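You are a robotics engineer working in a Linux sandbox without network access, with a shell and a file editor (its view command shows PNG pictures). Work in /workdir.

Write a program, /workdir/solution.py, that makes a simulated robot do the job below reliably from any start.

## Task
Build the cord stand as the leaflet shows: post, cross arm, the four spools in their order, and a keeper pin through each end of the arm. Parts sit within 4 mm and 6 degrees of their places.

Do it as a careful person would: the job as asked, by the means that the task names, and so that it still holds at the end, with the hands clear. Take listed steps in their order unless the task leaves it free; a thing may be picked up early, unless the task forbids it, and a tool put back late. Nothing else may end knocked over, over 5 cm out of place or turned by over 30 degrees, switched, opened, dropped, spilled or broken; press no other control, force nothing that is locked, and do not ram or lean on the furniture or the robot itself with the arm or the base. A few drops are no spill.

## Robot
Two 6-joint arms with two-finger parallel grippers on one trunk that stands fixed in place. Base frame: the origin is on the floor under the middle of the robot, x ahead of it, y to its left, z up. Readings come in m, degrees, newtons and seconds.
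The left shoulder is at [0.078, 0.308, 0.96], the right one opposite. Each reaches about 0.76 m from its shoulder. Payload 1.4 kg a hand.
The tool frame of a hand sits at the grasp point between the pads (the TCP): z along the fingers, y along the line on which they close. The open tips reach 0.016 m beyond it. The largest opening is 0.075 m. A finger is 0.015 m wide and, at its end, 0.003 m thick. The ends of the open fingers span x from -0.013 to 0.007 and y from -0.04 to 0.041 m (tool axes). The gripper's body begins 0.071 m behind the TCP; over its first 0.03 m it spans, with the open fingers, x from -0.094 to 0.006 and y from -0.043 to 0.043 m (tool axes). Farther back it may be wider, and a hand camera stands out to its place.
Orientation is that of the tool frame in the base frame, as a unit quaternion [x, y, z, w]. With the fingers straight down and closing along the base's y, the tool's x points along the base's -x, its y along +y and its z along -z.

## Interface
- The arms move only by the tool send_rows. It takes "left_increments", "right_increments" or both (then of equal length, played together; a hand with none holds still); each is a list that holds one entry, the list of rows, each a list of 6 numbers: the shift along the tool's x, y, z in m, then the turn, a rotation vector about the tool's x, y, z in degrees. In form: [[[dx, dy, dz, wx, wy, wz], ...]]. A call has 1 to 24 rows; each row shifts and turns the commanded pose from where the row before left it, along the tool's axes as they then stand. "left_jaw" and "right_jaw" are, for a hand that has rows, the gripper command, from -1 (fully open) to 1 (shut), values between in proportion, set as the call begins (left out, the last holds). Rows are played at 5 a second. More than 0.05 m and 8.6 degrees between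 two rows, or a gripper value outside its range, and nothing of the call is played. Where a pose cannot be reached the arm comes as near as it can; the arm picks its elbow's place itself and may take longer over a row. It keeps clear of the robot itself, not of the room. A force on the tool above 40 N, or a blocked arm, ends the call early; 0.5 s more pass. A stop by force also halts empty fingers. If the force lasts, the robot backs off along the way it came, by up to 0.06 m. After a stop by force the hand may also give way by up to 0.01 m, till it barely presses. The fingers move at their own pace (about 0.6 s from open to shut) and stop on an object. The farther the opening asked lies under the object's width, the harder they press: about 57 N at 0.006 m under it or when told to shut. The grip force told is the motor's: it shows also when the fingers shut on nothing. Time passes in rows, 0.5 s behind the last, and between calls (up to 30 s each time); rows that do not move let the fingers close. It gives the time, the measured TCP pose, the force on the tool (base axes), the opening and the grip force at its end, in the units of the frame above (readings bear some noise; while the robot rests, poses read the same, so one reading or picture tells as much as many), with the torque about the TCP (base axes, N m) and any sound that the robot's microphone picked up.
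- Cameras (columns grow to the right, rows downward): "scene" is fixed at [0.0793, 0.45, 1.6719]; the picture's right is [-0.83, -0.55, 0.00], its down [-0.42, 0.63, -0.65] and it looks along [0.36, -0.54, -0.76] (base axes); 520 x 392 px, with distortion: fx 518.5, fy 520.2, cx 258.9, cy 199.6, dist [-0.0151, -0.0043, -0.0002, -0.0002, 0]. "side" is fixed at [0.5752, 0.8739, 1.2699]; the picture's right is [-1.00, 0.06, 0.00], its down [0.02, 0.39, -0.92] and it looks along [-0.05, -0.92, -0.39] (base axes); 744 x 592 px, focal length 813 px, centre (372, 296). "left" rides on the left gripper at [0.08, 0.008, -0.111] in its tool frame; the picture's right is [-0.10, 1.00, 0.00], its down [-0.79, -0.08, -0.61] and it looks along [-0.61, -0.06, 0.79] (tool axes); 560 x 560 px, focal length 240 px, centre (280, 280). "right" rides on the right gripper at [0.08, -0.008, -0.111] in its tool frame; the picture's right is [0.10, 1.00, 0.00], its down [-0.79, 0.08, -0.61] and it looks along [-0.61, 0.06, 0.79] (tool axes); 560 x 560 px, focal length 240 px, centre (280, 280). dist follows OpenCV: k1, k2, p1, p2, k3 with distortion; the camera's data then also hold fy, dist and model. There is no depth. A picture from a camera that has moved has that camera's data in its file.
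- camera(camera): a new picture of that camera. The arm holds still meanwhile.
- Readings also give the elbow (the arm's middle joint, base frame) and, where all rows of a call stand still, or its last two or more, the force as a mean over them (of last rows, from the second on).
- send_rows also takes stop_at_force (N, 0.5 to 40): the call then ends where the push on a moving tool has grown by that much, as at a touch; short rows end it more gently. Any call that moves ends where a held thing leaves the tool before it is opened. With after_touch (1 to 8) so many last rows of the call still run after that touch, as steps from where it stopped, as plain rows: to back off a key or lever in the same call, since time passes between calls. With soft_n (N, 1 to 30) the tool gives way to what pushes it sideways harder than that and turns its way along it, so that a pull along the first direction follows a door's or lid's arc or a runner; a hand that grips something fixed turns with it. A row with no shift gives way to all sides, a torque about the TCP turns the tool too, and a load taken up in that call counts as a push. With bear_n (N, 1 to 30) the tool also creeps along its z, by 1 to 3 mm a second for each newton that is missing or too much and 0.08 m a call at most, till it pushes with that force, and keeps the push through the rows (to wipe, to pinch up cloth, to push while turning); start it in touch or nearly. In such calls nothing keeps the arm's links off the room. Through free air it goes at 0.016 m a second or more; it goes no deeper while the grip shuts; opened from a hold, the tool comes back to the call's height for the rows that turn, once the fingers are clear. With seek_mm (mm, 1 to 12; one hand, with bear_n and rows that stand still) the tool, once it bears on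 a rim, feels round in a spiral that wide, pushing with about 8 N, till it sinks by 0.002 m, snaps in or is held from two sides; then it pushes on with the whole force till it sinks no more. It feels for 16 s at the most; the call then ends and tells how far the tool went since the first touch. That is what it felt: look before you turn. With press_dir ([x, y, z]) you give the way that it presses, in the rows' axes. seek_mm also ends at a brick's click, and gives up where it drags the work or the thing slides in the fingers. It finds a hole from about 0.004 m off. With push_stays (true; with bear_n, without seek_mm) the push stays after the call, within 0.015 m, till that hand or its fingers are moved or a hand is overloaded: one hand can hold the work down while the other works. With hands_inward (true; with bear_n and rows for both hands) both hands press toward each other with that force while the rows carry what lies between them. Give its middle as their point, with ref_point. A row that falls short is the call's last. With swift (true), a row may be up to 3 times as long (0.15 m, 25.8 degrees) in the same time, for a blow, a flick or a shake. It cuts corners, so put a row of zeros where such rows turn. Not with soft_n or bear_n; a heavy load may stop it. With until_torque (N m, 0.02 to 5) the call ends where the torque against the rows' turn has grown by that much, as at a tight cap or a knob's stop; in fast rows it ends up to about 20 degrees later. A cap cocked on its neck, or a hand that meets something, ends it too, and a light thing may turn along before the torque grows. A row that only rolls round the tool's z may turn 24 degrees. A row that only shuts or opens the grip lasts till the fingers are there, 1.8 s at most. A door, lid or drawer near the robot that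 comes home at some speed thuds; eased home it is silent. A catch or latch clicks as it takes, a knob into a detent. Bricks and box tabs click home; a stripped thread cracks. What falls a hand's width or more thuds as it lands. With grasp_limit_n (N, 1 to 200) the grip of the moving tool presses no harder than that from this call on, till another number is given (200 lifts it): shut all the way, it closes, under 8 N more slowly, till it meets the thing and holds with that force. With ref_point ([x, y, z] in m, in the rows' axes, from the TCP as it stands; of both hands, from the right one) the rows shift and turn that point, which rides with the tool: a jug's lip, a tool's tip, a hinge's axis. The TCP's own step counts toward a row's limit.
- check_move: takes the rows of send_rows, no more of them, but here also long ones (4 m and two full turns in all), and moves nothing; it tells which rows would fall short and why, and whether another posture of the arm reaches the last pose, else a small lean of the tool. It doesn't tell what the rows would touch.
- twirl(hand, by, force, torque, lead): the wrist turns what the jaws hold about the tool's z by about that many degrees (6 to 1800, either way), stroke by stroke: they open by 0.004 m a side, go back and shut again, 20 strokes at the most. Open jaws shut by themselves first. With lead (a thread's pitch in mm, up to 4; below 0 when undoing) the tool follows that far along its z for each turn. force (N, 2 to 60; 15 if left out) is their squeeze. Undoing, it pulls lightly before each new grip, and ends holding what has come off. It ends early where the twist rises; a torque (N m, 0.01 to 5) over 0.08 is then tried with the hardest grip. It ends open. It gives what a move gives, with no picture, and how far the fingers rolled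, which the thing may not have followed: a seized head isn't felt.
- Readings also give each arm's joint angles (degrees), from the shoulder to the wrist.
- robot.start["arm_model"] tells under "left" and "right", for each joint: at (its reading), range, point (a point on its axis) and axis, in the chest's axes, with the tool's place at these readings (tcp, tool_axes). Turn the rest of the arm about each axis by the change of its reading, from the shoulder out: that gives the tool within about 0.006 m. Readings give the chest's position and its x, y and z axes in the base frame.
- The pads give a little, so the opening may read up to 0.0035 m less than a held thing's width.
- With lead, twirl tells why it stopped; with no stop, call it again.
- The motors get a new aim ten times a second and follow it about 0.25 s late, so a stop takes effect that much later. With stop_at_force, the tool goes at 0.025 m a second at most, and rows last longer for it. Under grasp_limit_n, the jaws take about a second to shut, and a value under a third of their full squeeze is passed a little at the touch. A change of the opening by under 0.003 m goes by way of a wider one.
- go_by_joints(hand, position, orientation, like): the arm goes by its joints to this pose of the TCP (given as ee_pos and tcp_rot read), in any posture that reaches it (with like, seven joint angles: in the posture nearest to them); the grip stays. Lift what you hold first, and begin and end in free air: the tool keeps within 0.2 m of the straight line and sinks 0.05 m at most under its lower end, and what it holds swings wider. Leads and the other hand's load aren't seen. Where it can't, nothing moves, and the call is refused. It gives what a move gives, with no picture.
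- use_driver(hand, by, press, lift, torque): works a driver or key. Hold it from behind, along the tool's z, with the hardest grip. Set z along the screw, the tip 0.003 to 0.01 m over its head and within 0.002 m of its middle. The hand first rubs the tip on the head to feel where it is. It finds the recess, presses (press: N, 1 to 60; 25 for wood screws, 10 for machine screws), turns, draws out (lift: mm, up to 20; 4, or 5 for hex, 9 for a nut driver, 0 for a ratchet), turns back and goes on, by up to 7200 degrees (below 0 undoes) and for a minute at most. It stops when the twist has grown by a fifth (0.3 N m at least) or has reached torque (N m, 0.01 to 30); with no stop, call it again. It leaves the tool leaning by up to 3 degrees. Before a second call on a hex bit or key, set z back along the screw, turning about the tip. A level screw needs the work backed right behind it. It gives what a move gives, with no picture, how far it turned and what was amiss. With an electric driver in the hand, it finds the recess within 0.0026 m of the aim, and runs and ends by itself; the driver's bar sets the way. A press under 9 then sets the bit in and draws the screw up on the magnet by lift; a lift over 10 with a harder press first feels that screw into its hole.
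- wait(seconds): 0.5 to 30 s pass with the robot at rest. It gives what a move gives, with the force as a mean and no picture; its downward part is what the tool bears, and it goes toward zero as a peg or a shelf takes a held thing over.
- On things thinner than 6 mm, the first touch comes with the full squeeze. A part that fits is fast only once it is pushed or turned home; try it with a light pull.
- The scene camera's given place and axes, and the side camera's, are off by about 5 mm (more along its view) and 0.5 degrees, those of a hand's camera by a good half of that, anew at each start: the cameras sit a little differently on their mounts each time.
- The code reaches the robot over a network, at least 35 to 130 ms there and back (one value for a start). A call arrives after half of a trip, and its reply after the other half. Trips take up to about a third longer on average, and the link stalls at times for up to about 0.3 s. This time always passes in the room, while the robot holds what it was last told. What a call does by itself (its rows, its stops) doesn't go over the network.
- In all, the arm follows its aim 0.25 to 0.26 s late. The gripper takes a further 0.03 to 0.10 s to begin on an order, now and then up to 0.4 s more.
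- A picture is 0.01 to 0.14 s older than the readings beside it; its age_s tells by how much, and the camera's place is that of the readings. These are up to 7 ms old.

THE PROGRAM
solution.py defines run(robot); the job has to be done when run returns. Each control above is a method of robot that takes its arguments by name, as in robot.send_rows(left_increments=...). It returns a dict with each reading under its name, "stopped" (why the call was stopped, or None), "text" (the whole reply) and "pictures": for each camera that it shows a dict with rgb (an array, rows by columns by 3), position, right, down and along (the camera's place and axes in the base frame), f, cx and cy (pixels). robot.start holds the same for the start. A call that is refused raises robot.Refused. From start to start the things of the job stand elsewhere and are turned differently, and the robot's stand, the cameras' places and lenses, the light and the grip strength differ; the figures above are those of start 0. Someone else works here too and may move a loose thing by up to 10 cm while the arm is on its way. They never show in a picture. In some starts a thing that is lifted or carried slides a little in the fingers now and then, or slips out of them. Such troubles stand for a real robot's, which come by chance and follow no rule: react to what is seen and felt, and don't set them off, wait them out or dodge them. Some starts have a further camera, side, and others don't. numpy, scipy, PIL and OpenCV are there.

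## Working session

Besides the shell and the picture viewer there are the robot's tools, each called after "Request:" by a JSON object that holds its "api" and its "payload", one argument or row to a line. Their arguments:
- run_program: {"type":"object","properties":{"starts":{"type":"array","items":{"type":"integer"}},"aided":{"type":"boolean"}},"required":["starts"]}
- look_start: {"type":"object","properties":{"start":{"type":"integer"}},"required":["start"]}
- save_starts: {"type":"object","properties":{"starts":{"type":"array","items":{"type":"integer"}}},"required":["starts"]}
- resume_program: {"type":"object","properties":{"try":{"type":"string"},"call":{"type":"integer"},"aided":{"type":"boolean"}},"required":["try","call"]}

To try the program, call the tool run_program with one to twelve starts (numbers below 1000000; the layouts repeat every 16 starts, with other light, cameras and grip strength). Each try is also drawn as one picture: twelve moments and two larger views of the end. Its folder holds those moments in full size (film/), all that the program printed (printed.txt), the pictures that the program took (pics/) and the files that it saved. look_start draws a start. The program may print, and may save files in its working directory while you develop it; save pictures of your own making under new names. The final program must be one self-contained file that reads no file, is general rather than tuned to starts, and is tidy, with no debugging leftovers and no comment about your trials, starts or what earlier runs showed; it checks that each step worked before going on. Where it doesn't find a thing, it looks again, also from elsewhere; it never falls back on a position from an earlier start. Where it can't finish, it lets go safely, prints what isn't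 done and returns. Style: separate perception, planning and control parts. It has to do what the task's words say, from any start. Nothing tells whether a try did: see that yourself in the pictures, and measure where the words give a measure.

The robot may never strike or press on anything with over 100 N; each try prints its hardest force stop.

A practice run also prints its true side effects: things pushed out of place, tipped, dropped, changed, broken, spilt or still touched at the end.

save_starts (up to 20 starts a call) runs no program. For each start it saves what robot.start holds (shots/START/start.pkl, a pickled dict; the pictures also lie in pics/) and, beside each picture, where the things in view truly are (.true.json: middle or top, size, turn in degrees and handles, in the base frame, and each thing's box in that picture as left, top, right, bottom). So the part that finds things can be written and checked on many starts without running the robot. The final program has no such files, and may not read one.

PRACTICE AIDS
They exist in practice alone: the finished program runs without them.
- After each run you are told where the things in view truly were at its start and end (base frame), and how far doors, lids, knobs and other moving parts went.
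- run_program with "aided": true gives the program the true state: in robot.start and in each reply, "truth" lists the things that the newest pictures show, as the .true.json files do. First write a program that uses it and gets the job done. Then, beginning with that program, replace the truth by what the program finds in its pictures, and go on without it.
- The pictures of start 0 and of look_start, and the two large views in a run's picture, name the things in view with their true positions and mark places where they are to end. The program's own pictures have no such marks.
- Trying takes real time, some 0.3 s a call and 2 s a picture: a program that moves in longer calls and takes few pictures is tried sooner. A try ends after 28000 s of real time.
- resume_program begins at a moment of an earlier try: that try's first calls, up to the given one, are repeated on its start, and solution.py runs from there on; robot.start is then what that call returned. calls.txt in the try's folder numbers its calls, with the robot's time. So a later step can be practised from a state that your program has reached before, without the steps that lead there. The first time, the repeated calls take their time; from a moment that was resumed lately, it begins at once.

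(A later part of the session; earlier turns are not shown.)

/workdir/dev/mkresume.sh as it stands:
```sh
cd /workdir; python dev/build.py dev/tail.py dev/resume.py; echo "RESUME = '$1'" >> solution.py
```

```bash
cd /workdir; cat src/g_plan.py
```

```text
# ============================================================================
# PLANNING
# ============================================================================

class Seat:
    """Where a part belongs on the thing that carries it. It goes in along the seat's -z.

    Measures in mm: tip is how far the part's leading point lies before its frame, depth how far
    that point goes in, let_go how far out the part is left to drop home, slack how exactly it has
    to meet the mouth, and lift how much too high it is best brought. force (N) pushes it home.
    play is the covariance of its pose once it is in.
    """

    def __init__(self, name, parts, base, T, tip, depth, slack, play, force=0, let_go=0, lift=0):
        self.name, self.parts, self.base, self.T, self.play, self.force = name, parts, base, T, play, force
        self.tip, self.depth, self.slack = -tip * MM * EZ, depth * MM, slack * MM
        self.let_go, self.lift = let_go * MM, lift * MM

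    def goal(self, out=0.0, square=False):
        """The part's pose in the world while it is still so far out; square: with the base's play taken out."""
        base = self.base.world()
        if square and isinstance(self.base, Part):
            base = pose(self.base.seat.goal(square=True)[:3, :3], base[:3, 3])
        return base @ self.T @ shift(z=out)

    def tenant(self):
        """The part that is built in here, if any."""
        return next((part for part in self.parts if part.state == "built" and part.seat is self), None)

    def filled(self):
        """Whether a part sits in here, and all the way."""
        return self.tenant() is not None and gap(self.T, self.tenant().T)[2] < 2.2 * MM


def spool_seat(world, spool, end, rank):
    """The end is +1 for the robot's left; the rank counts the spools between this one and the hub."""
    middle = HUB_HALF + SPOOL_HALF * (1 + 2 * rank)
    T = shift(end * middle * MM, 0, ROD_HEIGHT * MM) @ turn(1, 90 * end)
    return Seat(spool.name, [spool], world.arm, T, SPOOL_HALF, ROD_END + SPOOL_HALF - middle, 1.2,
                spread(1, 1, 1.5, 1.5, 1.5, 1), force=1, lift=0.8)


def pin_seat(world, side):
    T = shift(SIDES[side] * PIN_HOLE * MM, 0, (ROD_HEIGHT + ROD_RADIUS + HEAD_HALF) * MM)
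    return Seat(side + " keeper pin", world.pins, world.arm, T, PIN_TIP, PIN_TIP - HEAD_HALF, 0.6,
                spread(0.7, 0.7, 1.5, 2, 2, 1), let_go=12)


def leaflet_seats(world):
    """The seats in the order in which the leaflet fills them."""
    red, black, blue, green = world.spools
    return [Seat("post", [world.post], world.foot, shift(z=PLATE_TOP * MM), 0, FOOT_TOP - PLATE_TOP, 0.8,
                 spread(0.3, 0.3, 0.5, 0.7, 0.7, 0.8), force=6),
            Seat("cross arm", [world.arm], world.post, shift(z=POST_SHOULDER * MM) @ turn(2, 90), 0,
                 POST_TOP - POST_SHOULDER, 1.0, spread(1, 1, 0.7, 1, 1.3, 2), force=6),
            spool_seat(world, red, -1, 0), spool_seat(world, black, 1, 0),
            spool_seat(world, blue, -1, 1), spool_seat(world, green, 1, 1),
            pin_seat(world, "right"), pin_seat(world, "left")]


def levelled(kind, T):
    """A round part's pose, spun so that its y is level."""
    return T @ pose(spin(2, np.arctan2(T[2, 1], T[2, 0]))) if kind.round and abs(T[2, 2]) < 0.9 else T


def nearest_twin(kind, T, like):
    """The pose that looks the same as T and is turned least from like."""
    twins = T @ kind.twins
    T = twins[np.einsum("kij,ij->k", twins[:, :3, :3], like[:3, :3]).argmax()]
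    return T @ pose(spin(2, gap(T, like)[5])) if kind.round else T


# ----------------------------------------------------------------------------
# Grips
# ----------------------------------------------------------------------------

def finger_probes(opening):
    return np.vstack([FINGER_SHAPES[k].probes + k * opening / 2 * EY for k in (1, -1)])


HAND_PROBES = np.vstack([PALM.probes, CAMERA.probes])
HAND_CORNERS = np.vstack([PALM.corners, CAMERA.corners])


class Grips:
    """Poses of the tool in a part's frame, with their widths and costs. Some serve only to carry."""

    def __init__(self, kind):
        rows = [(frame @ turn(1, 180 + tilt) @ pose(p=-np.array(pad) * MM), width * MM, cost, fits)
                for frame, tilt, pad, width, cost, fits in getattr(self, "_" + kind.name)()]
        rows = [row for row in rows if self._clear(kind.shape, *row[:2])]
        self.T, self.width, self.cost, self.fits = (np.array(column) for column in zip(*rows))

    def with_one_more(self, T, width):
        more = copy.copy(self)
        more.T, more.width = np.vstack([self.T, T[None]]), np.append(self.width, width)
        more.cost, more.fits = np.append(self.cost, 0), np.append(self.fits, True)
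        return more

    @staticmethod
    def _clear(shape, T, width):
        return (shape.distance(apply(T, finger_probes(width + 6 * MM))).min() > 0.5 * MM
                and shape.distance(apply(T, HAND_PROBES)).min() > 10 * MM)

    @staticmethod
    def _post():
        for height, tilt in itertools.product((72, 90), range(-120, 121, 15)):
            yield shift(z=height * MM), tilt, (-2, 0, 0), 2 * POST_HALF, abs(tilt) / 150, True

    @staticmethod
    def _arm():
        for roll, tilt in itertools.product((0, 90, 180, 270), range(-45, 46, 15)):
            width = HUB_TOP if roll % 180 else 2 * HUB_HALF
            yield shift(z=20 * MM) @ turn(0, roll), tilt, (-2, 0, 2), width, abs(tilt) / 150, roll == 0
        for x, roll, tilt in itertools.product((-36, 36), range(0, 360, 15), (-30, -15, 0, 15, 30)):
            frame = shift(x * MM, 0, ROD_HEIGHT * MM) @ turn(0, roll)
            yield frame, tilt, (-1, 0, 5), 2 * ROD_RADIUS, 1.5, True

    @staticmethod
    def _spool():
        """By the cord, at the edge of reach with the fingertips; or, only to carry it, by both end faces."""
        for tilt in range(0, 180, 10):
            yield np.eye(4), tilt, (-3.5, 0, 2), 2 * CORD_RADIUS, abs(tilt - 90) / 120, True
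        for tilt, (short, cost) in itertools.product(range(45, 136, 15), ((9, 2), (15.5, 6))):
            yield np.eye(4), tilt, (0, 0, short), 2 * CORD_RADIUS, cost + abs(tilt - 90) / 120, short < 10
        for x, short, cost in ((-2, -4, 0.5), (-2, 14, 1.5), (0, 24, 3)):
            yield turn(0, 90), 0, (x, 0, short), 2 * SPOOL_HALF, cost, False

    @staticmethod
    def _pin():
        """By the head, or by the shaft. If the pin lies, the pads reach only a little past its axis."""
        tip, _, half_width, _ = FINGER[-1]
        for tilt in range(0, 360, 10):
            yield np.eye(4), tilt, (0, 0, 6), 2 * HEAD_RADIUS, 0.0, True
            along, across = np.cos(tilt * DEG), np.sin(tilt * DEG)
            for up, past, cost in ((0, 5, 0.2), (3, 5, 0.5), (-20, 4, 2.5)) if abs(across) > 0.6 else ():
                end = np.array([(half_width * abs(along) - past) * np.sign(across), 0,
                                up - 1.3 * half_width * abs(across) * along])
                width = 2 * (HEAD_RADIUS if up >= 0 else SHAFT_RADIUS)
                yield pose(p=end * MM), tilt, (0, 0, tip), width, cost + along ** 2, up >= 0


# ----------------------------------------------------------------------------
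# Room to move
# ----------------------------------------------------------------------------

TRUNK = Node(np.eye(4), None, block_shape((-200, 163, 420, 780, 918)))
WIDEST = 0.075
FLOOR_EASE = 4.5


def clearances(points, obstacles, floor_ease=1.0, limit=0.025):
    """For each list of points, the least distance to the obstacles."""
    flat = points.reshape(-1, 3)
    each = [thing.shape.distance(apply(inv(thing.world()), flat), limit, floor_ease) for thing in obstacles]
    return np.min(each, 0).reshape(points.shape[:-1]).min(-1)


def clearance(points, obstacles, floor_ease=1.0):
    return clearances(points, obstacles, floor_ease).min()


class Space:
    """The room that some obstacles leave to one arm; ease is added to the clearances."""

    def __init__(self, body, obstacles, ease=0.0):
        self.body, self.model, self.obstacles, self.ease = body, body.model, obstacles, ease

    def joints(self, poses):
        """The joint angles for tool poses, or None if one of them is out of reach."""
        q = self.model.ik(poses)
        return q if self.model.margin(q).min() > 2.5 * DEG else None

    def arm_room(self, q):
        """For each posture, the least clearance of the links, the palm and the camera, whose shapes are rough."""
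        _, fore, wrist, tool = self.model.frames(q)
        points = np.concatenate([apply(fore, LINKS[1].probes), apply(wrist, LINKS[2].probes),
                                 apply(tool, HAND_PROBES)], -2)
        return clearances(points, self.obstacles) - 8 * MM + 2 * self.ease

    def finger_room(self, poses, opening):
        """Least clearance of the fingers, which may come nearer to a floor than to other things."""
        return clearance(apply(poses, finger_probes(opening)), self.obstacles, FLOOR_EASE) + self.ease

    def room(self, q):
        """For each posture, the least clearance of the whole arm and of what it holds."""
        points, held = finger_probes(self.body.opening), self.body.held
        if held is not None:
            points = np.vstack([points, apply(held.T, held.shape.probes)])
        return np.minimum(self.arm_room(q), clearances(apply(self.model.fk(q), points), self.obstacles))

    def raised(self, q, height):
        """A posture so much higher, drawn back toward the shoulder if need be."""
        T = self.model.fk(q)
        inward = unit((self.body.chain.base - T[:3, 3]) * (1, 1, 0))
        for back in (0, 0.3, 0.7, 1.2):
            higher = self.joints(moved(T, height * (EZ + back * inward)))
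            if higher is not None:
                return higher
        return q


class PathSearch:
    """Free paths from an arm's present posture to a goal. Near both ends, less room will do."""

    LEVERS = np.array([0.35, 0.45, 0.35, 0.25, 0.18, 0.1])

    def __init__(self, space, goal):
        self.space, self.model, self.ends = space, space.model, np.array([space.body.q, goal])
        self.places, self.rooms = self.model.fk(self.ends)[:, :3, 3], space.room(self.ends)
        self.margin, self.widening = min(self.model.margin(self.ends[0]) - 0.1 * DEG, 0), 0.12

    def _between(self, a, b):
        """Postures on the way from a to b, about 15 mm apart for the hand."""
        x = gap(*self.model.fk(np.array([a, b])))
        count = int(max((norm(x[:3]) + 0.12 * norm(x[3:])) / 0.015, np.abs(b - a).max() / (4 * DEG))) + 2
        return np.linspace(a, b, count)

    def _advance(self, a, b):
        """The posture b if the way there from a is free, else one well before the obstacle."""
        path = self._between(a, b)
        for k in range(1, len(path), 6):
            some = path[k:k + 6]
            away = norm(self.model.fk(some)[:, None, :3, 3] - self.places)
            need = np.minimum((self.rooms - 2 * MM + self.widening * away).min(1), 12 * MM)
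            barred = (self.model.margin(some) < self.margin) | (self.space.room(some) < need)
            if barred.any():
                return path[max(k + barred.argmax() - 2, 0)]
        return b

    def _free(self, a, b):
        return self._advance(a, b) is b

    def _through(self, stops):
        return np.vstack([self._between(a, b)[1:] for a, b in zip(stops, stops[1:])])

    def overhead(self):
        """Postures that lead up, across and down, no higher than need be; None if that doesn't work."""
        rises = [[(height, top) for height in (0, 0.04, 0.09, 0.15, 0.22)
                  if self._free(end, top := self.space.raised(end, height))] for end in self.ends]
        for (_, first), (_, last) in sorted(itertools.product(*rises), key=lambda pair: pair[0][0] + pair[1][0]):
            if self._free(first, last):
                return self._through([self.ends[0], first, last, self.ends[1]])
        return None

    def _grow(self, tree, aim):
        """Extend a tree, a list of branches, toward a posture; returns the branch that gets nearest."""
        branch = min(tree, key=lambda branch: norm((branch[-1] - aim) * self.LEVERS))
        reached = self._advance(branch[-1], aim)
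        if norm(reached - branch[-1]) > 0:
            tree.append(branch := branch + [reached])
        return branch

    def roundabout(self):
        """Postures found by growing random trees from both ends until they meet; None if they don't."""
        random, trees, self.widening = np.random.default_rng(2), [[[end]] for end in self.ends], 0.06
        for k in range(600):
            own, other = trees[k % 2], trees[1 - k % 2]
            step = random.normal(0, random.choice((0.015, 0.04, 0.08)), 6) / self.LEVERS
            branch = self._grow(own, own[random.integers(len(own))][-1] + step)
            meeting = self._grow(other, branch[-1])
            if meeting[-1] is branch[-1]:
                rest = (branch + meeting[-2::-1])[::-1 if k % 2 else 1]
                stops = [rest.pop(0)]
                while rest:
                    skip = next((n for n in range(len(rest) - 1, 0, -1) if self._free(stops[-1], rest[n])), 0)
                    stops, rest = stops + [rest[skip]], rest[skip + 1:]
                return self._through(stops)
        return None


def strain(margin):
    """The cost of working near a joint's limit."""
    return np.where(margin > 3 * DEG, np.maximum(1 - margin / (20 * DEG), 0) ** 2 * 2, np.inf)


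def crowding(room, least, plenty, price=3):
    """The cost of a small clearance."""
    return np.inf if room < least else price * max((plenty - room) / (plenty - least), 0) ** 2


class Visit:
    """How the open hand gets to and from a tool pose: the way it backs off, and its opening."""

    def __init__(self, tool, away, opening, cost):
        self.tool, self.away, self.opening, self.cost = tool, away, opening, cost


class Leg:
    """One carry of a part by one hand, to a resting place or to its seat."""

    def __init__(self, body, width, take, give, source, target, final, cost):
        self.body, self.width, self.take, self.give = body, width, take, give
        self.source, self.target, self.final, self.cost = source, target, final, cost


STAND_OFF, LIFT, HOVER, GRAZE = 0.055, 0.045, 0.012, 0.3 * MM


def visit_part(space, tool, width, part):
    """The best way for the open hand to and from a part (a node) that it grips at this pose."""
    best = Visit(tool, ORIGIN, width, np.inf)
    for up in (0, 0.5, 2):
        away = unit(up * EZ - tool[:3, 2]) * STAND_OFF
        poses = moved(tool, np.linspace(0, 1, 8)[:, None] * away)
        q = space.joints(poses)
        if q is None or best.cost < 0.1 * up:
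            continue
        room = Space(space.body, space.obstacles + [part], space.ease).arm_room(q[::2]).min()
        cost = crowding(room, 0, 12 * MM) + 0.1 * up
        for spare, price in ((20 * MM, 0), (13 * MM, 0.3), (8 * MM, 1.0), (5 * MM, 2.0)):
            if cost + price < best.cost:
< truncated lines 315-386 >
...not in now])
        self.bodies, self.grips = list(planner.bodies.values()), planner.grips[part.kind.name]
        self.places, self.visits, self.ease = [levelled(part.kind, part.world()), seat.goal()], {}, 0.0
        for hand, body in enumerate(self.bodies):
            if body.held is part:
                self.visits[0, hand, len(self.grips.T), 0] = Visit(body.tool.T, ORIGIN, body.opening, 0.0)
                self.grips, self.ease = self.grips.with_one_more(inv(part.T), body.opening + 1 * MM), 1.5 * MM
        into_seat = self._guess(seat.goal(seat.let_go), later)
        into_seat[:, ~self.grips.fits] = np.inf
        if self.visits and not part.kind.round:
            into_seat += 0.3 * norm(gap(self.places[0], self.places[1] @ part.kind.twins)[:, 3:])
        self.costs = np.stack([self._guess(self.places[0], now) + (np.inf if self.visits else 0), into_seat])
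        for key in self.visits:
            self.costs[key] = 0

    def _guess(self, place, obstacles):
        """For each hand, grip and twin: the cost by reach and by room at the gripping pose alone."""
        tools = place @ self.part.kind.twins @ self.grips.T[:, None]
        costs = np.full((len(self.bodies),) + tools.shape[:2], np.inf)
        some = tools[..., 2, 2] < 0.35
        for hand, body in enumerate(self.bodies):
            costs[hand][some] = strain(body.model.margin(body.model.ik(tools[some])))
            costs[hand] += self.planner.wariness(body, tools)
        for width in np.unique(self.grips.width):
            some = (costs.min(0) < np.inf) & (self.grips.width == width)[:, None]
            if some.any():
                fingers = np.vstack([FINGER_SHAPES[k].corners + k * (width / 2 + 2.5 * MM) * EY for k in (1, -1)])
                tight = clearances(apply(tools[some], fingers), obstacles, FLOOR_EASE, 5 * MM) < GRAZE - self.ease
                tight |= clearances(apply(tools[some], HAND_CORNERS), obstacles, 1.0, 10 * MM) < 8 * MM - 2 * self.ease
                costs[:, some] += np.where(tight, np.inf, 0)
        return costs

    def _add_resting_places(self):
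        places = self.planner.resting_places(self.part, self.obstacles[2])
        floors = self.planner.world.furniture()
        self.costs = np.stack(list(self.costs) + [self._guess(T, floors) for T in places])
        self.places += places

    def _work_out(self, place, hand, grip, twin):
        node = Node(self.places[place] @ self.part.kind.twins[twin], None, self.part.shape)
        space = Space(self.bodies[hand], self.obstacles[min(place, 2)], self.ease)
        arguments = space, node.T @ self.grips.T[grip], self.grips.width[grip], node
        visit = visit_seat(*arguments, self.seat) if place == 1 else visit_rest(*arguments)
        self.visits[place, hand, grip, twin] = visit
        self.costs[place, hand, grip, twin] += visit.cost
        return visit.cost

    def cost_to_take(self):
        """The least cost of taking the part from where it lies, whatever is to follow."""
        while True:
            costs = self.costs[0] + self.grips.cost[:, None]
            key = (0, *np.unravel_index(costs.argmin(), costs.shape))
            if key in self.visits or costs.min() == np.inf:
                return costs.min()
            self._work_out(*key)

    def _cheapest(self, stops):
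        """The cost of the best way by present costs, and its visits as (place, hand, grip, twin)."""
        least = self.costs.min(3).reshape(len(self.places), -1)
        carry = np.tile(self.grips.cost, len(self.bodies))
        ahead, choices = least[1] + carry, []
        for _ in range(stops):
            onward = least[2:] + ahead
            through = least[2:] + onward.min(1, keepdims=True)
            choices.append((through.argmin(0), onward.argmin(1)))
            ahead = through.min(0) + carry + self.STOP_COST
        holds, route = [(least[0] + ahead).argmin()], [0]
        for where, onward in reversed(choices):
            route.append(2 + where[holds[-1]])
            holds.append(onward[route[-1] - 2])
        route.append(1)
        keys = [(place, *divmod(hold, len(self.grips.cost))) for k, hold in enumerate(holds) for place in route[k:k + 2]]
        return (least[0] + ahead).min(), [(*key, self.costs[key].argmin()) for key in keys]

    def first_leg(self, stops=(0, 1, 2)):
        """The first leg of the best way with one of these numbers of stops, or None."""
        best, bound = None, np.inf
        for count in stops:
            if bound <= self.STOP_COST * count + 0.5 or self.costs[:2].min((1, 2, 3)).max() == np.inf:
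                break
            if count and len(self.places) == 2:
                self._add_resting_places()
            for _ in range(1500 if len(self.places) > 2 or not count else 0):
                total, keys = self._cheapest(count)
                fresh = sorted((key for key in keys if key not in self.visits), key=lambda key: key[0] > 1)
                if total >= bound:
                    break
                if not fresh:
                    best, bound = self._leg(*keys[:2], total), total
                    break
                for key in fresh:
                    if self._work_out(*key) > 0.5:
                        break
        return best

    def _leg(self, take, give, cost):
        twins = self.part.kind.twins
        place, hand, grip, twin = give
        return Leg(self.bodies[hand], self.grips.width[grip], self.visits[take], self.visits[give],
                   self.places[0] @ twins[take[3]], self.places[place] @ twins[twin], place == 1, cost)


class Planner:
    """Chooses hands, grips, resting places and viewpoints."""

    def __init__(self, world, bodies):
        self.world, self.bodies, self.seats = world, bodies, leaflet_seats(world)
        self.grips = {part.kind.name: Grips(part.kind) for part in world.parts[:3] + world.pins[:1]}
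        self.setbacks = {body: [] for body in bodies.values()}

    @contextlib.contextmanager
    def trying(self, body, visit):
        """If something goes wrong within this, the visit and those like it cost more from then on."""
        try:
            yield
        except Trouble as trouble:
            self.setbacks[body].append((visit.tool, 0.6 if isinstance(trouble, Changed) else 2.5))
            raise

    def wariness(self, body, tools):
        """The cost of tool poses for being like those at which something went wrong."""
        return sum(cost * np.exp(-(norm(tools[..., 3] - T[:, 3]) / 0.03) ** 2
                                 - ((tools - T)[..., :3] ** 2).sum((-1, -2)) / 2 / (25 * DEG) ** 2)
                   for T, cost in self.setbacks[body])

    def obstacles(self, *but):
        """What stands on and around the table."""
        things = [thing for thing in self.world.things(*but) if thing not in self.world.with_state("held")]
        return things + [TRUNK, self.world.wall] + [self.world.leaflet] * (self.world.leaflet is not None)

    def space(self, body):
        """The room that is there just now, with the other arm where it stands."""
        other = self.other(body)
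        return Space(body, self.obstacles() + other.berth(other.q) + [other.held] * (other.held is not None))

    def path(self, body, goal):
        """Postures that lead an arm to a goal, clear of everything; None if there is no way."""
        if np.isnan(goal).any():
            return None
        search = PathSearch(self.space(body), goal)
        path = search.overhead()
        note("   roundabout") if path is None else None
        return search.roundabout() if path is None else path

    def parking(self, body):
        """The tool's pose for an arm that is out of the way, beside the board."""
        sign, wall = SIDES[body.side], self.world.board.T[1, 3] - BOARD_TO_WALL * MM
        return shift(0.28, max(0.49 * sign, wall + 0.17), 1.0) @ turn(2, 15 * sign) @ turn(1, 180)

    def other(self, body):
        return next(b for b in self.bodies.values() if b is not body)

    @contextlib.contextmanager
    def _foreseeing(self, seat):
        """Within this, the stand is built up to a seat. Gives the obstacles as they are at present."""
        saved = [(part, part.T, part.parent, part.state) for part in self.world.parts]
        present = {thing: thing for thing in self.obstacles()}
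        for earlier in self.seats[:self.seats.index(seat)]:
            part = earlier.parts[0]
            if len(earlier.parts) == 1 and part.state == "loose":
                present[part] = Node(part.T, None, part.shape)
                part.T, part.parent, part.state = earlier.T, earlier.base, "built"
        try:
            yield present
        finally:
            for part, *before in saved:
                part.T, part.parent, part.state = before

    def way(self, part, seat, stops=(0, 1, 2)):
        """The next leg for a part whose turn it is, or None."""
        obstacles = self.obstacles(part)
        return WaySearch(self, part, seat, obstacles, obstacles).first_leg(stops)

    def seat_for(self, part):
        return next(seat for seat in self.seats if part in seat.parts and seat.tenant() is None)

    def way_aside(self, part):
        """A leg to a resting place for a part whose turn is yet to come, or None."""
        seat = self.seat_for(part)
        with self._foreseeing(seat) as present:
            now = [node for thing, node in present.items() if thing is not part]
            return WaySearch(self, part, seat, now, self.obstacles(part)).first_leg((1, 2))

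    def best_moved_before(self, part, seat):
        """Whether a part is hard to take in its turn, and easier before this seat is filled than ever after."""
        own, costs = self.seat_for(part), []
        for stage in reversed(self.seats[self.seats.index(seat):self.seats.index(own) + 1]):
            with self._foreseeing(stage):
                costs.append(WaySearch(self, part, own, *[self.obstacles(part)] * 2).cost_to_take())
            if costs[0] < 3.2:
                return False
        note("   ease", part.name, np.array(costs))
        return costs[-1] < min(costs[0] - 1.5, min(costs[:-1], default=0) - 0.2)

    def stroke(self, part):
        """How shut fingertips can roll a spool nearer that lies far out; None if they can't."""
        centre, axis = part.centre(), part.T[:3, 2]
        if part not in self.world.spools or abs(axis[2]) > 0.3:
            return None
        options, obstacles = [], self.obstacles(part)
        for body in self.bodies.values():
            outward = (centre - body.chain.base) * (1, 1, 0)
            stroke = Stroke(body, centre, axis, unit(outward))
            rolled = apply(moved(part.T, stroke.roll + 2 * MM * EZ), part.shape.probes)
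            if norm(outward) > 0.6 and clearance(rolled, obstacles) > 0:
                options.append((stroke.choose_posture(Space(body, obstacles)), stroke))
        cost, stroke = min(options, key=lambda option: option[0], default=(np.inf, None))
        return stroke if cost < np.inf else None

    def resting_places(self, part, obstacles):
        """Free, level places on the board and the poses in which the part can be left there."""
        world, random, places = self.world, np.random.default_rng(3), []
        others = [thing for thing in obstacles if thing not in (world.table, world.board)]
        choices = list(itertools.product((-0.09, -0.03, 0.03, 0.085), np.arange(-0.30, 0.31, 0.04),
                                         part.kind.rests[:part.kind.steady], range(0, 360, 30)))
        random.shuffle(choices)
        for x, y, rest, yaw in sorted(choices, key=lambda c: abs(c[1]) * random.uniform()):
            T = world.board.T @ shift(x, y) @ turn(2, yaw) @ rest.T
            points = apply(T, part.shape.probes)
            wider = points + 8 * MM * unit(points - points.mean(0))
            if np.abs(world.ground(wider) - world.board.T[2, 3]).max() < 1 * MM:
                T = world.set_down(T, part.shape)
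                if clearance(apply(T, part.shape.probes), others) > 24 * MM:
                    places.append(T)
            if len(places) == 60:
                break
        return places

    def viewpoint(self, body, points, distance, dislike, keep_off=(), limit=np.inf):
        """A posture from which the hand's camera sees some points, and its cost; (None, inf) if there is none.

        dislike gives the costs of lines of sight, which have to stay under the limit. keep_off are
        further obstacles, which hide nothing.
        """
        aim = unit(body.mount[:3, :3] @ (0, -0.33, 1))
        tools = pose(spin(2, np.arange(0, 360, 15)[:, None, None] * DEG)
                     @ spin(1, np.arange(102, 226, 12)[:, None] * DEG)
                     @ spin(2, np.arange(-90, 91, 30) * DEG)).reshape(-1, 4, 4)
        sights = tools[:, :3, :3] @ aim
        eyes = np.mean(points, 0) - distance * sights
        q = body.model.ik(moved(tools, eyes - apply(tools, body.mount[:3, 3])))
        costs = strain(body.model.margin(q)) + dislike(sights) + 0.15 * np.nan_to_num(norm(q - body.q))
        screens = self.obstacles() + self.other(body).pieces()
        space = Space(body, self.space(body).obstacles + list(keep_off))
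        no_path = []
        for k in np.argsort(costs)[:400]:
            if costs[k] >= limit or len(no_path) > 2:
                break
            to = points - eyes[k]
            if (all(norm(q[k] - tried) > 0.7 for tried in no_path)
                    and (cast(screens, eyes[k], unit(to))[0] > norm(to) - 0.012).all()
                    and space.room(q[k]) > 10 * MM):
                if PathSearch(self.space(body), q[k]).overhead() is not None:
                    return q[k], costs[k]
                no_path.append(q[k])
        return None, np.inf

    def watchpoint(self, body, holder, postures, points, axis):
        """Where a free hand can watch an insertion across the sight of the holder, who takes these postures.

        The plain board or table should lie behind what is watched.
        """
        own = unit(np.cross(axis, points[0] - holder.eye.world()[:3, 3]))
        swept = [piece for q in postures for piece in holder.berth(q)]
        board = self.world.board.T

        def dislike(sights):
            behind = points[0] + sights * (points[0, 2] - board[2, 3]) / np.maximum(-sights[:, 2:], 0.01)
            beyond = np.abs(apply(inv(board), behind)[:, :2]) - np.array(BOARD_HALF) * MM
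            return (5 * (1 - norm(np.cross(own, np.cross(axis, sights)))) + 2 * (sights[:, 2] + 0.55) ** 2
                    + np.clip(beyond.max(1) / 0.08, 0, 1.2))

        best, least = None, np.inf
        for distance, price in ((0.21, 0), (0.26, 0.5), (0.33, 1.2)):
            if least > price + 0.5:
                q, cost = self.viewpoint(body, points, distance, dislike, swept, least - price)
                best, least = (best, least) if q is None else (q, cost + price)
        note("   watch cost", least)
        return best
```

```bash
cd /workdir; cat src/h_arm.py; sh dev/mkresume.sh /workdir/runs/015_start64/job_244_t.pkl; tail -3 solution.py
```

```text
# ============================================================================
# CONTROL
# ============================================================================

class Arm:
    """Drives one arm. Its joints are soft and stick, so the command leads them by their friction."""

    # Per joint: a constant, and a part that grows with the torque of the arm's weight.
    FRICTION = np.array([[0.44, 0.30, 0.57, 0.53, 0.65, 0.59], [0, 0.15, 0.08, 0.46, 0.25, 0]]) * DEG
    DROOP = np.array([[0, 0.04, -0.15, -0.07, 0.02, 0], [0, -0.05, 0, -0.26, -0.67, -0.45]]) * DEG
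    STIFFNESS = np.array([80.0, 80, 80, 10, 10, 10])
    STILL = np.array([0.04, 0.04, 0.05, 0.09, 0.11, 0.2]) * DEG
    FAST, SLOW = 0.030, 0.008

    def __init__(self, robot, body, bodies):
        self.robot, self.body, self.bodies = robot, body, bodies
        self.learned, self.command = np.zeros((2, 6)), None

    def _lead(self, q):
        """How far the command has to lead each joint when that turns backward, and forward."""
        torque = self.body.chain.weight_torque(q)
        friction = self.FRICTION[0] + self.FRICTION[1] * np.abs(torque)
        return self.DROOP[0] + self.DROOP[1] * torque + np.outer([-1, 1], friction) + self.learned

    def _read(self, reply):
        for body in self.bodies.values():
            body.read(reply)

    def _anchor(self):
        """Rows count from the commanded pose, so set that to a known one where the arm stands."""
        T = self.body.chain.fk(self.body.motors + self._lead(self.body.q).mean(0))
        try:
            self._read(self.robot.go_by_joints(hand=self.body.side, position=T[:3, 3].tolist(),
                                               orientation=Rotation.from_matrix(T[:3, :3]).as_quat().tolist()))
        except self.robot.Refused:
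            pass
        self.command = T

    def _send(self, poses, **options):
        """Command these poses one after another; Trouble if the robot stops or falls short."""
        side, rows, last = self.body.side, [], self.command
        for T in poses:
            x = gap(last, T)
            count = int(max(norm(x[:3]) / 0.047, norm(x[3:]) / (8.2 * DEG))) + 1
            between = nudge(last, np.linspace(0, 1, count + 1)[:, None] * x)
            rows += (gap(between[:-1], between[1:]) / np.repeat([1, DEG], 3)).tolist()
            last = T
        for first in range(0, len(rows), 24):
            self.command = None
            reply = self.robot.send_rows(**{side + "_increments": [rows[first:first + 24]]}, **options)
            self._read(reply)
            if "commanded pose is now the measured one" in f"{reply['stopped']} {reply['text']}":
                raise Blocked(f"the {side} arm was blocked")
            if reply["stopped"] or "out of reach" in reply["text"]:
                raise Trouble(f"the {side} arm was stopped: {reply['stopped'] or 'out of reach'}")
        self.command = last

    def follow(self, path, pace=FAST, push=None, touching=False):
        """Go through true joint angles at a pace (m a row), slowly near both ends.

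        push is a force and the point of the tool frame at which the hand is to exert it.
        """
        body = self.body
        if self.command is None:
            self._anchor()
        path = np.vstack([body.q, path])
        if np.isnan(path).any():
            raise Trouble("a pose is out of reach")
        steps = gap(body.chain.fk(path[:-1]), body.chain.fk(path[1:]))
        length = np.r_[0, np.cumsum(np.maximum(norm(steps[:, :3]), 0.28 * norm(steps[:, 3:])) + 1e-9)]
        along = np.linspace(0, length[-1], 200)
        rows = np.cumsum(along[1] / np.minimum(pace, self.SLOW + 0.4 * np.minimum(along, along[::-1])))
        marks = np.interp(np.linspace(0, rows[-1], int(rows[-1]) + 2)[1:], rows, along)
        at, way, commands = body.q.copy(), np.zeros(6), []
        for q in np.stack([np.interp(marks, length, column) for column in path.T], 1):
            moves = np.abs(q - at) > self.STILL
            way[moves], at[moves] = np.sign(q - at)[moves], q[moves]
            aim = at - body.model.bend(body.torque(at), np.where(way == 0, body.slack, way))
            torque = -body.load_torque(at)
            if push is not None:
                torque += push[0] @ body.chain.jacobian(at, push[1])[:3]
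            lead = self._lead(at)
            middle = aim + lead.mean(0) + torque / self.STIFFNESS
            commands.append(middle + way * (lead[1] - lead[0]) / 2)
        before = body.motors
        self._send(body.chain.fk(np.array(commands + commands[-1:] * 3 + [middle])))
        if not touching and push is None:
            self._learn(aim - body.motors, way, np.abs(body.motors - before) < self.STILL)

    def _learn(self, short, way, stuck):
        """Adapt the lead to how far each joint fell short of its aim; more than friction explains needs a new anchor."""
        if np.abs(short).max() > 1.6 * DEG:
            self.learned, self.command = np.zeros((2, 6)), None
            note("ANCHOR", short / DEG)
            return
        gain = np.where(stuck, 0.8, np.where(np.abs(short) > 0.4 * DEG, 0.5, 0.2))
        change = np.array([way < 0, way > 0]) * gain * np.clip(short, -0.7 * DEG, 0.7 * DEG)
        self.learned = np.clip(0.93 * self.learned + change, -0.9 * DEG, 0.9 * DEG)

    def straight(self, T, pace=SLOW, **options):
        self.follow(self.body.model.ik(line(self.body.tool.T, T)[1:]), pace, **options)

    def reach(self, T, within, point=ORIGIN, free=ORIGIN, tries=4):
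        """Go straight to a pose and correct till a point of the tool is there. Along free, less care is taken."""
        for _ in range(tries):
            miss = apply(self.body.tool.T, point) - apply(T, point)
            miss -= 0.7 * free * (miss @ free)
            if norm(miss) < within and norm(gap(self.body.tool.T, T)[3:]) < 1.2 * DEG:
                return
            self.straight(T)

    def jaws(self, opening):
        """Open the fingers so far, or shut them for 0."""
        if self.command is None:
            self._anchor()
        jaw = float(np.clip(1 - 2 * opening / WIDEST, -1, 1))
        self._send([self.command] * 4, **{self.body.side + "_jaw": jaw}, grasp_limit_n=200)
    dump_job = lambda tag: None
Job.__init__ = _init3
RESUME = '/workdir/runs/015_start64/job_244_t.pkl'
```

Request:
{"api": "resume_program", "payload": {
  "try": "015_start64",
  "call": 244
}}

```text
start 64: the program ran to its end; ended at 1324 s after 344 calls; force stops 0; side effects: none; picture: runs/018_start64/film.png
truly, at the start (base frame, m): stand post middle [0.45, -0.225, 0.811], turned -90.0 degrees; cross arm middle [0.635, -0.197, 0.768], turned -179.0 degrees; black cord spool middle [0.591, 0.049, 0.773], turned 60.0 degrees; red cord spool middle [0.393, 0.108, 0.768], turned 19.0 degrees; green cord spool middle [0.694, -0.068, 0.764], turned -98.0 degrees; blue cord spool middle [0.505, 0.204, 0.773], turned -49.0 degrees; keeper pin middle [0.504, -0.272, 0.756], turned 132.0 degrees; keeper pin middle [0.512, -0.405, 0.756], turned 158.0 degrees; stand foot middle [0.485, -0.075, 0.767], turned -90.0 degrees; blue work board middle [0.525, -0.075, 0.756], turned -90.0 degrees
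truly, at the end (base frame, m): stand post middle [0.486, -0.075, 0.819], turned -90.0 degrees; cross arm middle [0.486, -0.075, 0.881], turned -90.0 degrees; black cord spool middle [0.486, -0.037, 0.888], turned 90.0 degrees; red cord spool middle [0.486, -0.112, 0.887], turned 90.0 degrees; green cord spool middle [0.756, -0.132, 0.764], turned 35.0 degrees; blue cord spool middle [0.485, -0.152, 0.887], turned -90.0 degrees; keeper pin middle [0.503, -0.271, 0.756], turned 132.0 degrees; keeper pin middle [0.511, -0.404, 0.756], turned 158.0 degrees
Giving up: the green spool could not be brought to its place.
Not in place: green spool, right keeper pin, left keeper pin.
```

```bash
cd /workdir; sed -n 312,390p src/g_plan.py
```

```text
        cost = crowding(room, 0, 12 * MM) + 0.1 * up
        for spare, price in ((20 * MM, 0), (13 * MM, 0.3), (8 * MM, 1.0), (5 * MM, 2.0)):
            if cost + price < best.cost:
                total = cost + price + crowding(space.finger_room(poses, width + spare), GRAZE, 6 * MM, 6)
                if total < best.cost:
                    best = Visit(tool, away, width + spare, total)
    return best


def visit_rest(space, tool, width, part):
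    """Taking a part from where it lies, or putting it there."""
    poses = moved(tool, np.linspace(0, LIFT, 5)[:, None] * EZ)
    q = space.joints(poses)
    if q is None or space.finger_room(poses, width) < GRAZE or space.arm_room(q[::2]).min() < 0:
        return Visit(tool, ORIGIN, width, np.inf)
    return visit_part(space, tool, width, part)


def visit_seat(space, tool, width, part, seat):
    """Putting a part into its seat."""
    poses = moved(tool, np.linspace(seat.let_go, seat.depth + HOVER, 12)[:, None] * seat.goal()[:3, 2])
    q = space.joints(poses)
    cost = np.inf if q is None else crowding(space.finger_room(poses, width), 1 * MM, 4 * MM)
    if cost < np.inf:
        cost += crowding(space.arm_room(q).min(), 2 * MM, 15 * MM) + strain(space.model.margin(q).min())
    if cost == np.inf:
        return Visit(tool, ORIGIN, width, np.inf)
    visit = visit_part(space, poses[0], width, part)
    visit.cost += cost
    return visit


class Stroke:
    """Shut fingertips come down on the cord of a lying spool and ride over it, so that it rolls."""

    ARC = np.linspace(25, -35, 7)[:, None] * DEG
    PRESS, RISE = 4.5 * MM, 0.025

    def __init__(self, body, centre, axis, outward):
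        way = unit(np.cross(axis, EZ))
        way *= -np.sign(way @ outward)
        rolls = FLANGE_RADIUS * MM * (self.ARC[0] - self.ARC) * way
        tips = (centre - 12 * MM * (axis @ outward) * axis + rolls
                + (CORD_RADIUS * MM - self.PRESS) * (np.cos(self.ARC) * EZ - np.sin(self.ARC) * way))
        self.tips = np.vstack([tips[0] + self.RISE * EZ, tips, tips[-1] + self.RISE * EZ])
        self.body, self.roll, self.heading, self.poses = body, rolls[-1], np.arctan2(outward[1], outward[0]), None

    def choose_posture(self, space):
        """Turn the hand so that it reaches and has room; returns the cost of that."""
        length, _, half_width, thickness = np.array(FINGER[-1]) * MM
        least = np.inf
        for swing, pitch, roll in itertools.product(range(-48, 49, 12), range(15, 51, 5), range(-90, 91, 30)):
            R = spin(2, self.heading + swing * DEG) @ spin(1, (90 + pitch) * DEG) @ spin(2, roll * DEG)
            poses = pose(R, self.tips - length * R[:, 2] + np.abs(R[2, :2]) @ (half_width, thickness) * EZ)
            q = space.joints(poses)
            cost = np.inf if q is None else strain(space.model.margin(q).min()) + (50 - pitch) / 60
            if cost < least and space.finger_room(poses, 0) > 3 * MM:
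                cost += crowding(space.arm_room(q).min(), 2 * MM, 15 * MM)
                least, self.poses = (cost, poses) if cost < least else (least, self.poses)
        return least


class WaySearch:
    """The cheapest way of a part to its seat, over places, hands and grips.

    Place 0 is where the part lies, place 1 its seat, and the rest are places to put it down
    between two legs. Costs are guessed for all choices and worked out only along the best way.
    now are the obstacles at present, later those when the part's turn has come.
    """

    STOP_COST = 3.0

    def __init__(self, planner, part, seat, now, later):
        self.planner, self.part, self.seat = planner, part, seat
        self.obstacles = (now, later, now + [thing for thing in later if thing not in now])
        self.bodies, self.grips = list(planner.bodies.values()), planner.grips[part.kind.name]
        self.places, self.visits, self.ease = [levelled(part.kind, part.world()), seat.goal()], {}, 0.0
        for hand, body in enumerate(self.bodies):
            if body.held is part:
```

```bash
cd /workdir; cat runs/018_start64/notes.txt | cut -c1-200 | head -150
```

```text
[  1    0s p01] look scene True 0.96 1520 [0. 0. 0. 0. 0. 0.]
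[  2    0s p02] look side True 0.88 736 [0. 0. 0. 0. 0. 0.]
[  2    0s p02] find green spool  True [ 251.8 -104.9   15.8]
[  2    0s p02] RESULT post [ 0.  -0.1  0.  -0.2  0.1  0.1]
[  2    0s p02] RESULT cross arm [ 0.1 -0.7  0.9 -0.   0.2 -0.7]
[  2    0s p02] RESULT red spool [-1.7 -0.1  0.3 -0.2 -0.2 -0. ]
[  2    0s p02] RESULT black spool [ 1.5  0.   0.7 -0.2 -0.2  0. ]
[  2    0s p02] RESULT blue spool [-2.3  0.5  0.9  0.2 -0.5 -0. ]
[  6  504s p03] look right True 0.0 0 [0. 0. 0. 0. 0. 0.]
[  6  504s p03]       measure green spool loose 0.94 541 [ 0.2  1.9  1.7 -1.5 -2.3  0. ]
[ 11  517s p04] look scene True 0.95 1368 [0. 0. 0. 0. 0. 0.]
[ 12  517s p05] look side True 0.87 736 [0. 0. 0. 0. 0. 0.]
[ 12  517s p05] find green spool  True [239.1 -83.8  15.9]
[ 14  524s p06] look right True 0.0 0 [0. 0. 0. 0. 0. 0.]
[ 14  524s p06]       measure green spool loose 0.91 549 [ 0.2 -0.6  2.7 -0.8 -2.  -0. ]
[ 16  527s p06]       reach 2 calls, miss [ 1.7 -0.4  3.7] [ 0.4  0.5 -0.1]
[ 20  539s p07] look scene True 0.93 1345 [0. 0. 0. 0. 0. 0.]
[ 21  539s p08] look side True 0.87 736 [0. 0. 0. 0. 0. 0.]
[ 21  539s p08] find green spool  True [239.8 -82.4  16.9]
[ 23  545s p09] look right True 1.0 190 [ 0.1 -4.5 -0.   0.8 -0.  -0.3]
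[ 23  545s p09]       measure green spool loose 0.95 401 [ 5.4 -0.7 -1.3 -1.5 -3.  -0. ]
[ 25  550s p09]       reach 2 calls, miss [2.  0.3 6.5] [ 0.9 -0.1 -0. ]
[ 29  562s p10] look scene True 0.95 1354 [0. 0. 0. 0. 0. 0.]
[ 30  562s p11] look side True 0.87 736 [0. 0. 0. 0. 0. 0.]
[ 30  562s p11] find green spool  True [235.8 -77.   15.4]
[ 32  568s p12] look right True 0.0 0 [0. 0. 0. 0. 0. 0.]
[ 37  581s p13] look scene True 0.93 1340 [0. 0. 0. 0. 0. 0.]
[ 38  581s p14] look side True 0.87 736 [0. 0. 0. 0. 0. 0.]
[ 38  581s p14] find green spool  True [226.7 -61.3  16.6]
[ 41  592s p15] look right True 0.71 175 [ 0.1  0.1  0.1  0.  -0.  -0. ]
[ 41  592s p15]       measure green spool loose 0.94 493 [ 3.2 -0.7 -1.3  0.9 -2.4  0. ]
[ 43  596s p15]       reach 2 calls, miss [ 0.1  0.1 -5.2] [ 0.4 -0.1 -0. ]
[ 47  607s p16] look scene True 0.95 1344 [0. 0. 0. 0. 0. 0.]
[ 48  607s p17] look side True 0.87 736 [0. 0. 0. 0. 0. 0.]
[ 48  607s p17] find green spool  True [218.8 -50.9  15.2]
[ 51  618s p18] look right True 0.89 388 [-0.4 -0.3 -0.1  0.1 -0.1 -0. ]
[ 51  618s p18]       measure green spool loose 0.95 475 [ 1.6 -0.3 -0.8 -0.4 -0.7 -0. ]
[ 53  622s p18]       reach 2 calls, miss [1.6 0.2 2.4] [0.5 0.1 0.1]
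[ 57  633s p19] look scene True 0.95 1347 [0. 0. 0. 0. 0. 0.]
[ 58  633s p20] look side True 0.87 736 [0. 0. 0. 0. 0. 0.]
[ 58  633s p20] find green spool  True [219.  -50.4  15.7]
[ 60  639s p21] look right True 0.96 373 [-0.2 -1.1 -0.   0.2 -0.1 -0.1]
[ 60  639s p21]       measure green spool loose 0.93 475 [ 2.3 -0.  -0.6 -0.7 -1.1 -0. ]
[ 62  644s p21]       reach 2 calls, miss [0.7 0.7 3.1] [ 0.4 -0.   0.2]
[ 66  655s p22] look scene True 0.94 1345 [0. 0. 0. 0. 0. 0.]
[ 67  655s p23] look side True 0.87 736 [0. 0. 0. 0. 0. 0.]
[ 67  655s p23] find green spool  True [219.  -50.6  15.2]
[ 69  661s p24] look right True 0.98 376 [-0.1 -0.1 -0.2  0.  -0.  -0.1]
[ 69  661s p24]       measure green spool loose 0.95 483 [ 1.8  0.4 -0.3 -0.4 -1.  -0. ]
[ 71  664s p24]       reach 2 calls, miss [-1.5  0.4 -3. ] [-0.4 -0.1 -0. ]
[ 75  676s p25] look scene True 0.94 1345 [0. 0. 0. 0. 0. 0.]
[ 76  676s p26] look side True 0.87 736 [0. 0. 0. 0. 0. 0.]
[ 76  676s p26] find green spool  True [219.3 -50.   15.9]
[ 78  681s p27] look right True 0.96 386 [-0.4 -0.7 -0.   0.2 -0.1 -0. ]
[ 78  681s p27]       measure green spool loose 0.94 480 [ 2.4  0.5 -0.5 -0.8 -1.6 -0. ]
[ 80  685s p27]       reach 2 calls, miss [0.4 0.2 2.4] [0.1 0.  0.1]
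[ 84  696s p28] look scene True 0.95 1345 [0. 0. 0. 0. 0. 0.]
[ 85  696s p29] look side True 0.87 736 [0. 0. 0. 0. 0. 0.]
[ 85  696s p29] find green spool  True [219.7 -49.9  15. ]
[ 87  703s p30] look right True 0.98 360 [-0.3 -0.8 -0.   0.2 -0.1 -0. ]
[ 87  703s p30]       measure green spool loose 0.94 481 [ 1.9  0.3 -0.4 -0.9 -0.9 -0. ]
[ 89  706s p30]       reach 2 calls, miss [1.  0.  2.2] [ 0.2 -0.1  0. ]
[ 93  717s p31] look scene True 0.94 1343 [0. 0. 0. 0. 0. 0.]
[ 94  717s p32] look side True 0.87 736 [0. 0. 0. 0. 0. 0.]
[ 94  717s p32] find green spool  True [226.8 -59.8  15.6]
[ 97  729s p33] look right True 0.68 160 [ 0.3  0.2  0.1  0.   0.  -0. ]
[ 97  729s p33]       measure green spool loose 0.96 494 [ 1.7 -0.2 -0.6 -0.4 -0.8 -0. ]
[101  741s p34] look scene True 0.95 1338 [0. 0. 0. 0. 0. 0.]
[102  741s p35] look side True 0.88 736 [0. 0. 0. 0. 0. 0.]
[102  741s p35] find green spool  True [220.1 -49.1  15.2]
[105  753s p36] look right True 0.93 384 [-0.3 -1.   0.   0.2 -0.1 -0. ]
[105  753s p36]       measure green spool loose 0.95 472 [ 2.4 -0.   0.7 -0.3  0.4  0. ]
[107  756s p36]       reach 2 calls, miss [1.2 0.2 5.3] [0.4 0.1 0.2]
[111  768s p37] look scene True 0.94 1342 [0. 0. 0. 0. 0. 0.]
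[112  768s p38] look side True 0.87 736 [0. 0. 0. 0. 0. 0.]
[112  768s p38] find green spool  True [232.1 -66.1  15.1]
[114  774s p39] look right True 0.0 0 [0. 0. 0. 0. 0. 0.]
[114  774s p39]       measure green spool loose 0.9 542 [ 1.3  0.9  0.7 -0.5 -0.5 -0. ]
[120  788s p40] look scene True 0.94 1328 [0. 0. 0. 0. 0. 0.]
[121  788s p41] look side True 0.87 736 [0. 0. 0. 0. 0. 0.]
[121  788s p41] find green spool  True [235.6 -69.   16. ]
[123  795s p42] look right True 0.0 0 [0. 0. 0. 0. 0. 0.]
[123  795s p42]       measure green spool loose 0.95 531 [ 2.6 -0.3  0.2 -0.3 -1.3 -0. ]
[127  806s p43] look scene True 0.94 1331 [0. 0. 0. 0. 0. 0.]
[128  806s p44] look side True 0.88 736 [0. 0. 0. 0. 0. 0.]
[128  806s p44] find green spool  True [235.8 -68.9  16.2]
[130  812s p45] look right True 0.0 0 [0. 0. 0. 0. 0. 0.]
[130  812s p45]       measure green spool loose 0.94 527 [ 2.6 -1.3  0.1 -0.7 -1.9 -0. ]
[135  825s p46] look scene True 0.94 1330 [0. 0. 0. 0. 0. 0.]
[136  825s p47] look side True 0.88 736 [0. 0. 0. 0. 0. 0.]
[136  825s p47] find green spool  True [236.1 -69.3  15.3]
[138  831s p48] look right True 0.0 0 [0. 0. 0. 0. 0. 0.]
[138  831s p48]       measure green spool loose 0.92 523 [ 2.  -0.3  0.9 -1.4 -1.1 -0. ]
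[142  842s p49] look scene True 0.94 1327 [0. 0. 0. 0. 0. 0.]
[143  842s p50] look side True 0.88 736 [0. 0. 0. 0. 0. 0.]
[143  842s p50] find green spool  True [236.1 -69.2  15.2]
[145  848s p51] look right True 0.0 0 [0. 0. 0. 0. 0. 0.]
[145  848s p51]       measure green spool loose 0.93 521 [ 1.7 -0.4  1.2 -1.  -0.8  0. ]
[149  859s p52] look scene True 0.93 1329 [0. 0. 0. 0. 0. 0.]
[150  859s p53] look side True 0.88 736 [0. 0. 0. 0. 0. 0.]
[150  859s p53] find green spool  True [236.2 -69.1  15.4]
[152  865s p54] look right True 0.0 0 [0. 0. 0. 0. 0. 0.]
[152  865s p54]       measure green spool loose 0.88 531 [ 2.3  0.3 -0.9 -0.8  0.9  0. ]
[157  878s p55] look scene True 0.94 1326 [0. 0. 0. 0. 0. 0.]
[158  878s p56] look side True 0.88 736 [0. 0. 0. 0. 0. 0.]
[158  878s p56] find green spool  True [236.5 -67.9  16.8]
[160  883s p57] look right True 0.0 0 [0. 0. 0. 0. 0. 0.]
[160  883s p57]       measure green spool loose 0.94 525 [ 3.1 -1.   0.5 -1.3 -2.2  0. ]
[165  896s p58] look scene True 0.93 1326 [0. 0. 0. 0. 0. 0.]
[166  896s p59] look side True 0.87 736 [0. 0. 0. 0. 0. 0.]
[166  896s p59] find green spool  True [237.  -68.8  15.3]
[168  902s p60] look right True 0.0 0 [0. 0. 0. 0. 0. 0.]
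[168  902s p60]       measure green spool loose 0.92 522 [ 1.8 -0.1  0.9 -1.3 -1.4 -0. ]
[173  915s p61] look scene True 0.94 1330 [0. 0. 0. 0. 0. 0.]
[174  915s p62] look side True 0.88 736 [0. 0. 0. 0. 0. 0.]
[174  915s p62] find green spool  True [237.2 -68.7  15.2]
[176  921s p63] look right True 0.0 0 [0. 0. 0. 0. 0. 0.]
[176  921s p63]       measure green spool loose 0.96 528 [ 1.6 -0.4  1.  -0.9 -1.2 -0. ]
[181  934s p64] look scene True 0.93 1327 [0. 0. 0. 0. 0. 0.]
[182  934s p65] look side True 0.87 735 [0. 0. 0. 0. 0. 0.]
[182  934s p65] find green spool  True [237.3 -67.9  16.5]
[184  939s p66] look right True 0.0 0 [0. 0. 0. 0. 0. 0.]
[184  939s p66]       measure green spool loose 0.91 530 [ 3.  -1.2  0.7 -1.3 -2.4  0. ]
[188  950s p67] look scene True 0.94 1326 [0. 0. 0. 0. 0. 0.]
[189  950s p68] look side True 0.87 735 [0. 0. 0. 0. 0. 0.]
[189  950s p68] find green spool  True [237.3 -68.1  16.3]
[191  955s p69] look right True 0.0 0 [0. 0. 0. 0. 0. 0.]
[191  955s p69]       measure green spool loose 0.92 526 [ 2.7 -1.3  0.5 -1.4 -2.3 -0. ]
[196  968s p70] look scene True 0.93 1328 [0. 0. 0. 0. 0. 0.]
[197  968s p71] look side True 0.88 736 [0. 0. 0. 0. 0. 0.]
[197  968s p71] find green spool  True [237.8 -68.1  16. ]
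[200  978s p72] look right True 0.52 217 [-0.2  0.7  0.1 -0.2 -0.1  0. ]
[200  978s p72]       measure green spool loose 0.76 478 [ 2.3 -0.9 -0.4 -0.7 -1.8  0. ]
[202  983s p72]       reach 2 calls, miss [-3.1 -0.1 -6.7] [ 1.1 -0.4 -0.3]
[206  994s p73] look scene True 0.96 1333 [0. 0. 0. 0. 0. 0.]
[207  994s p74] look side True 0.87 735 [0. 0. 0. 0. 0. 0.]
[207  994s p74] find green spool  True [237.9 -67.5  17. ]
[210 1005s p75] look right True 1.0 188 [ 0.1 -3.3  0.2  0.6 -0.  -0.2]
[210 1005s p75]       measure green spool loose 0.92 394 [ 6.2  0.1 -0.8 -1.2 -2.2 -0. ]
[212 1009s p75]       reach 2 calls, miss [-1.4  0.8 -2.2] [-0.5 -0.2  0.1]
[216 1020s p76] look scene True 0.95 1325 [0. 0. 0. 0. 0. 0.]
[217 1020s p77] look side True 0.88 735 [0. 0. 0. 0. 0. 0.]
[217 1020s p77] find green spool  True [237.7 -67.8  16.2]
[220 1031s p78] look right True 0.55 208 [-0.1  0.2  0.  -0.1 -0.   0. ]
[220 1031s p78]       measure green spool loose 0.89 485 [ 2.8  1.6  0.3 -1.1  1.8 -0. ]
[222 1036s p78]       reach 2 calls, miss [0.5 0.1 2.4] [0.  0.1 0. ]
[226 1047s p79] look scene True 0.95 1332 [0. 0. 0. 0. 0. 0.]
[227 1047s p80] look side True 0.87 736 [0. 0. 0. 0. 0. 0.]
[227 1047s p80] find green spool  True [238.  -67.9  15.9]
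[228 1052s p80] ANCHOR [ 0.1 -0.5  2.6 -1.1 -0.   0.3]
```

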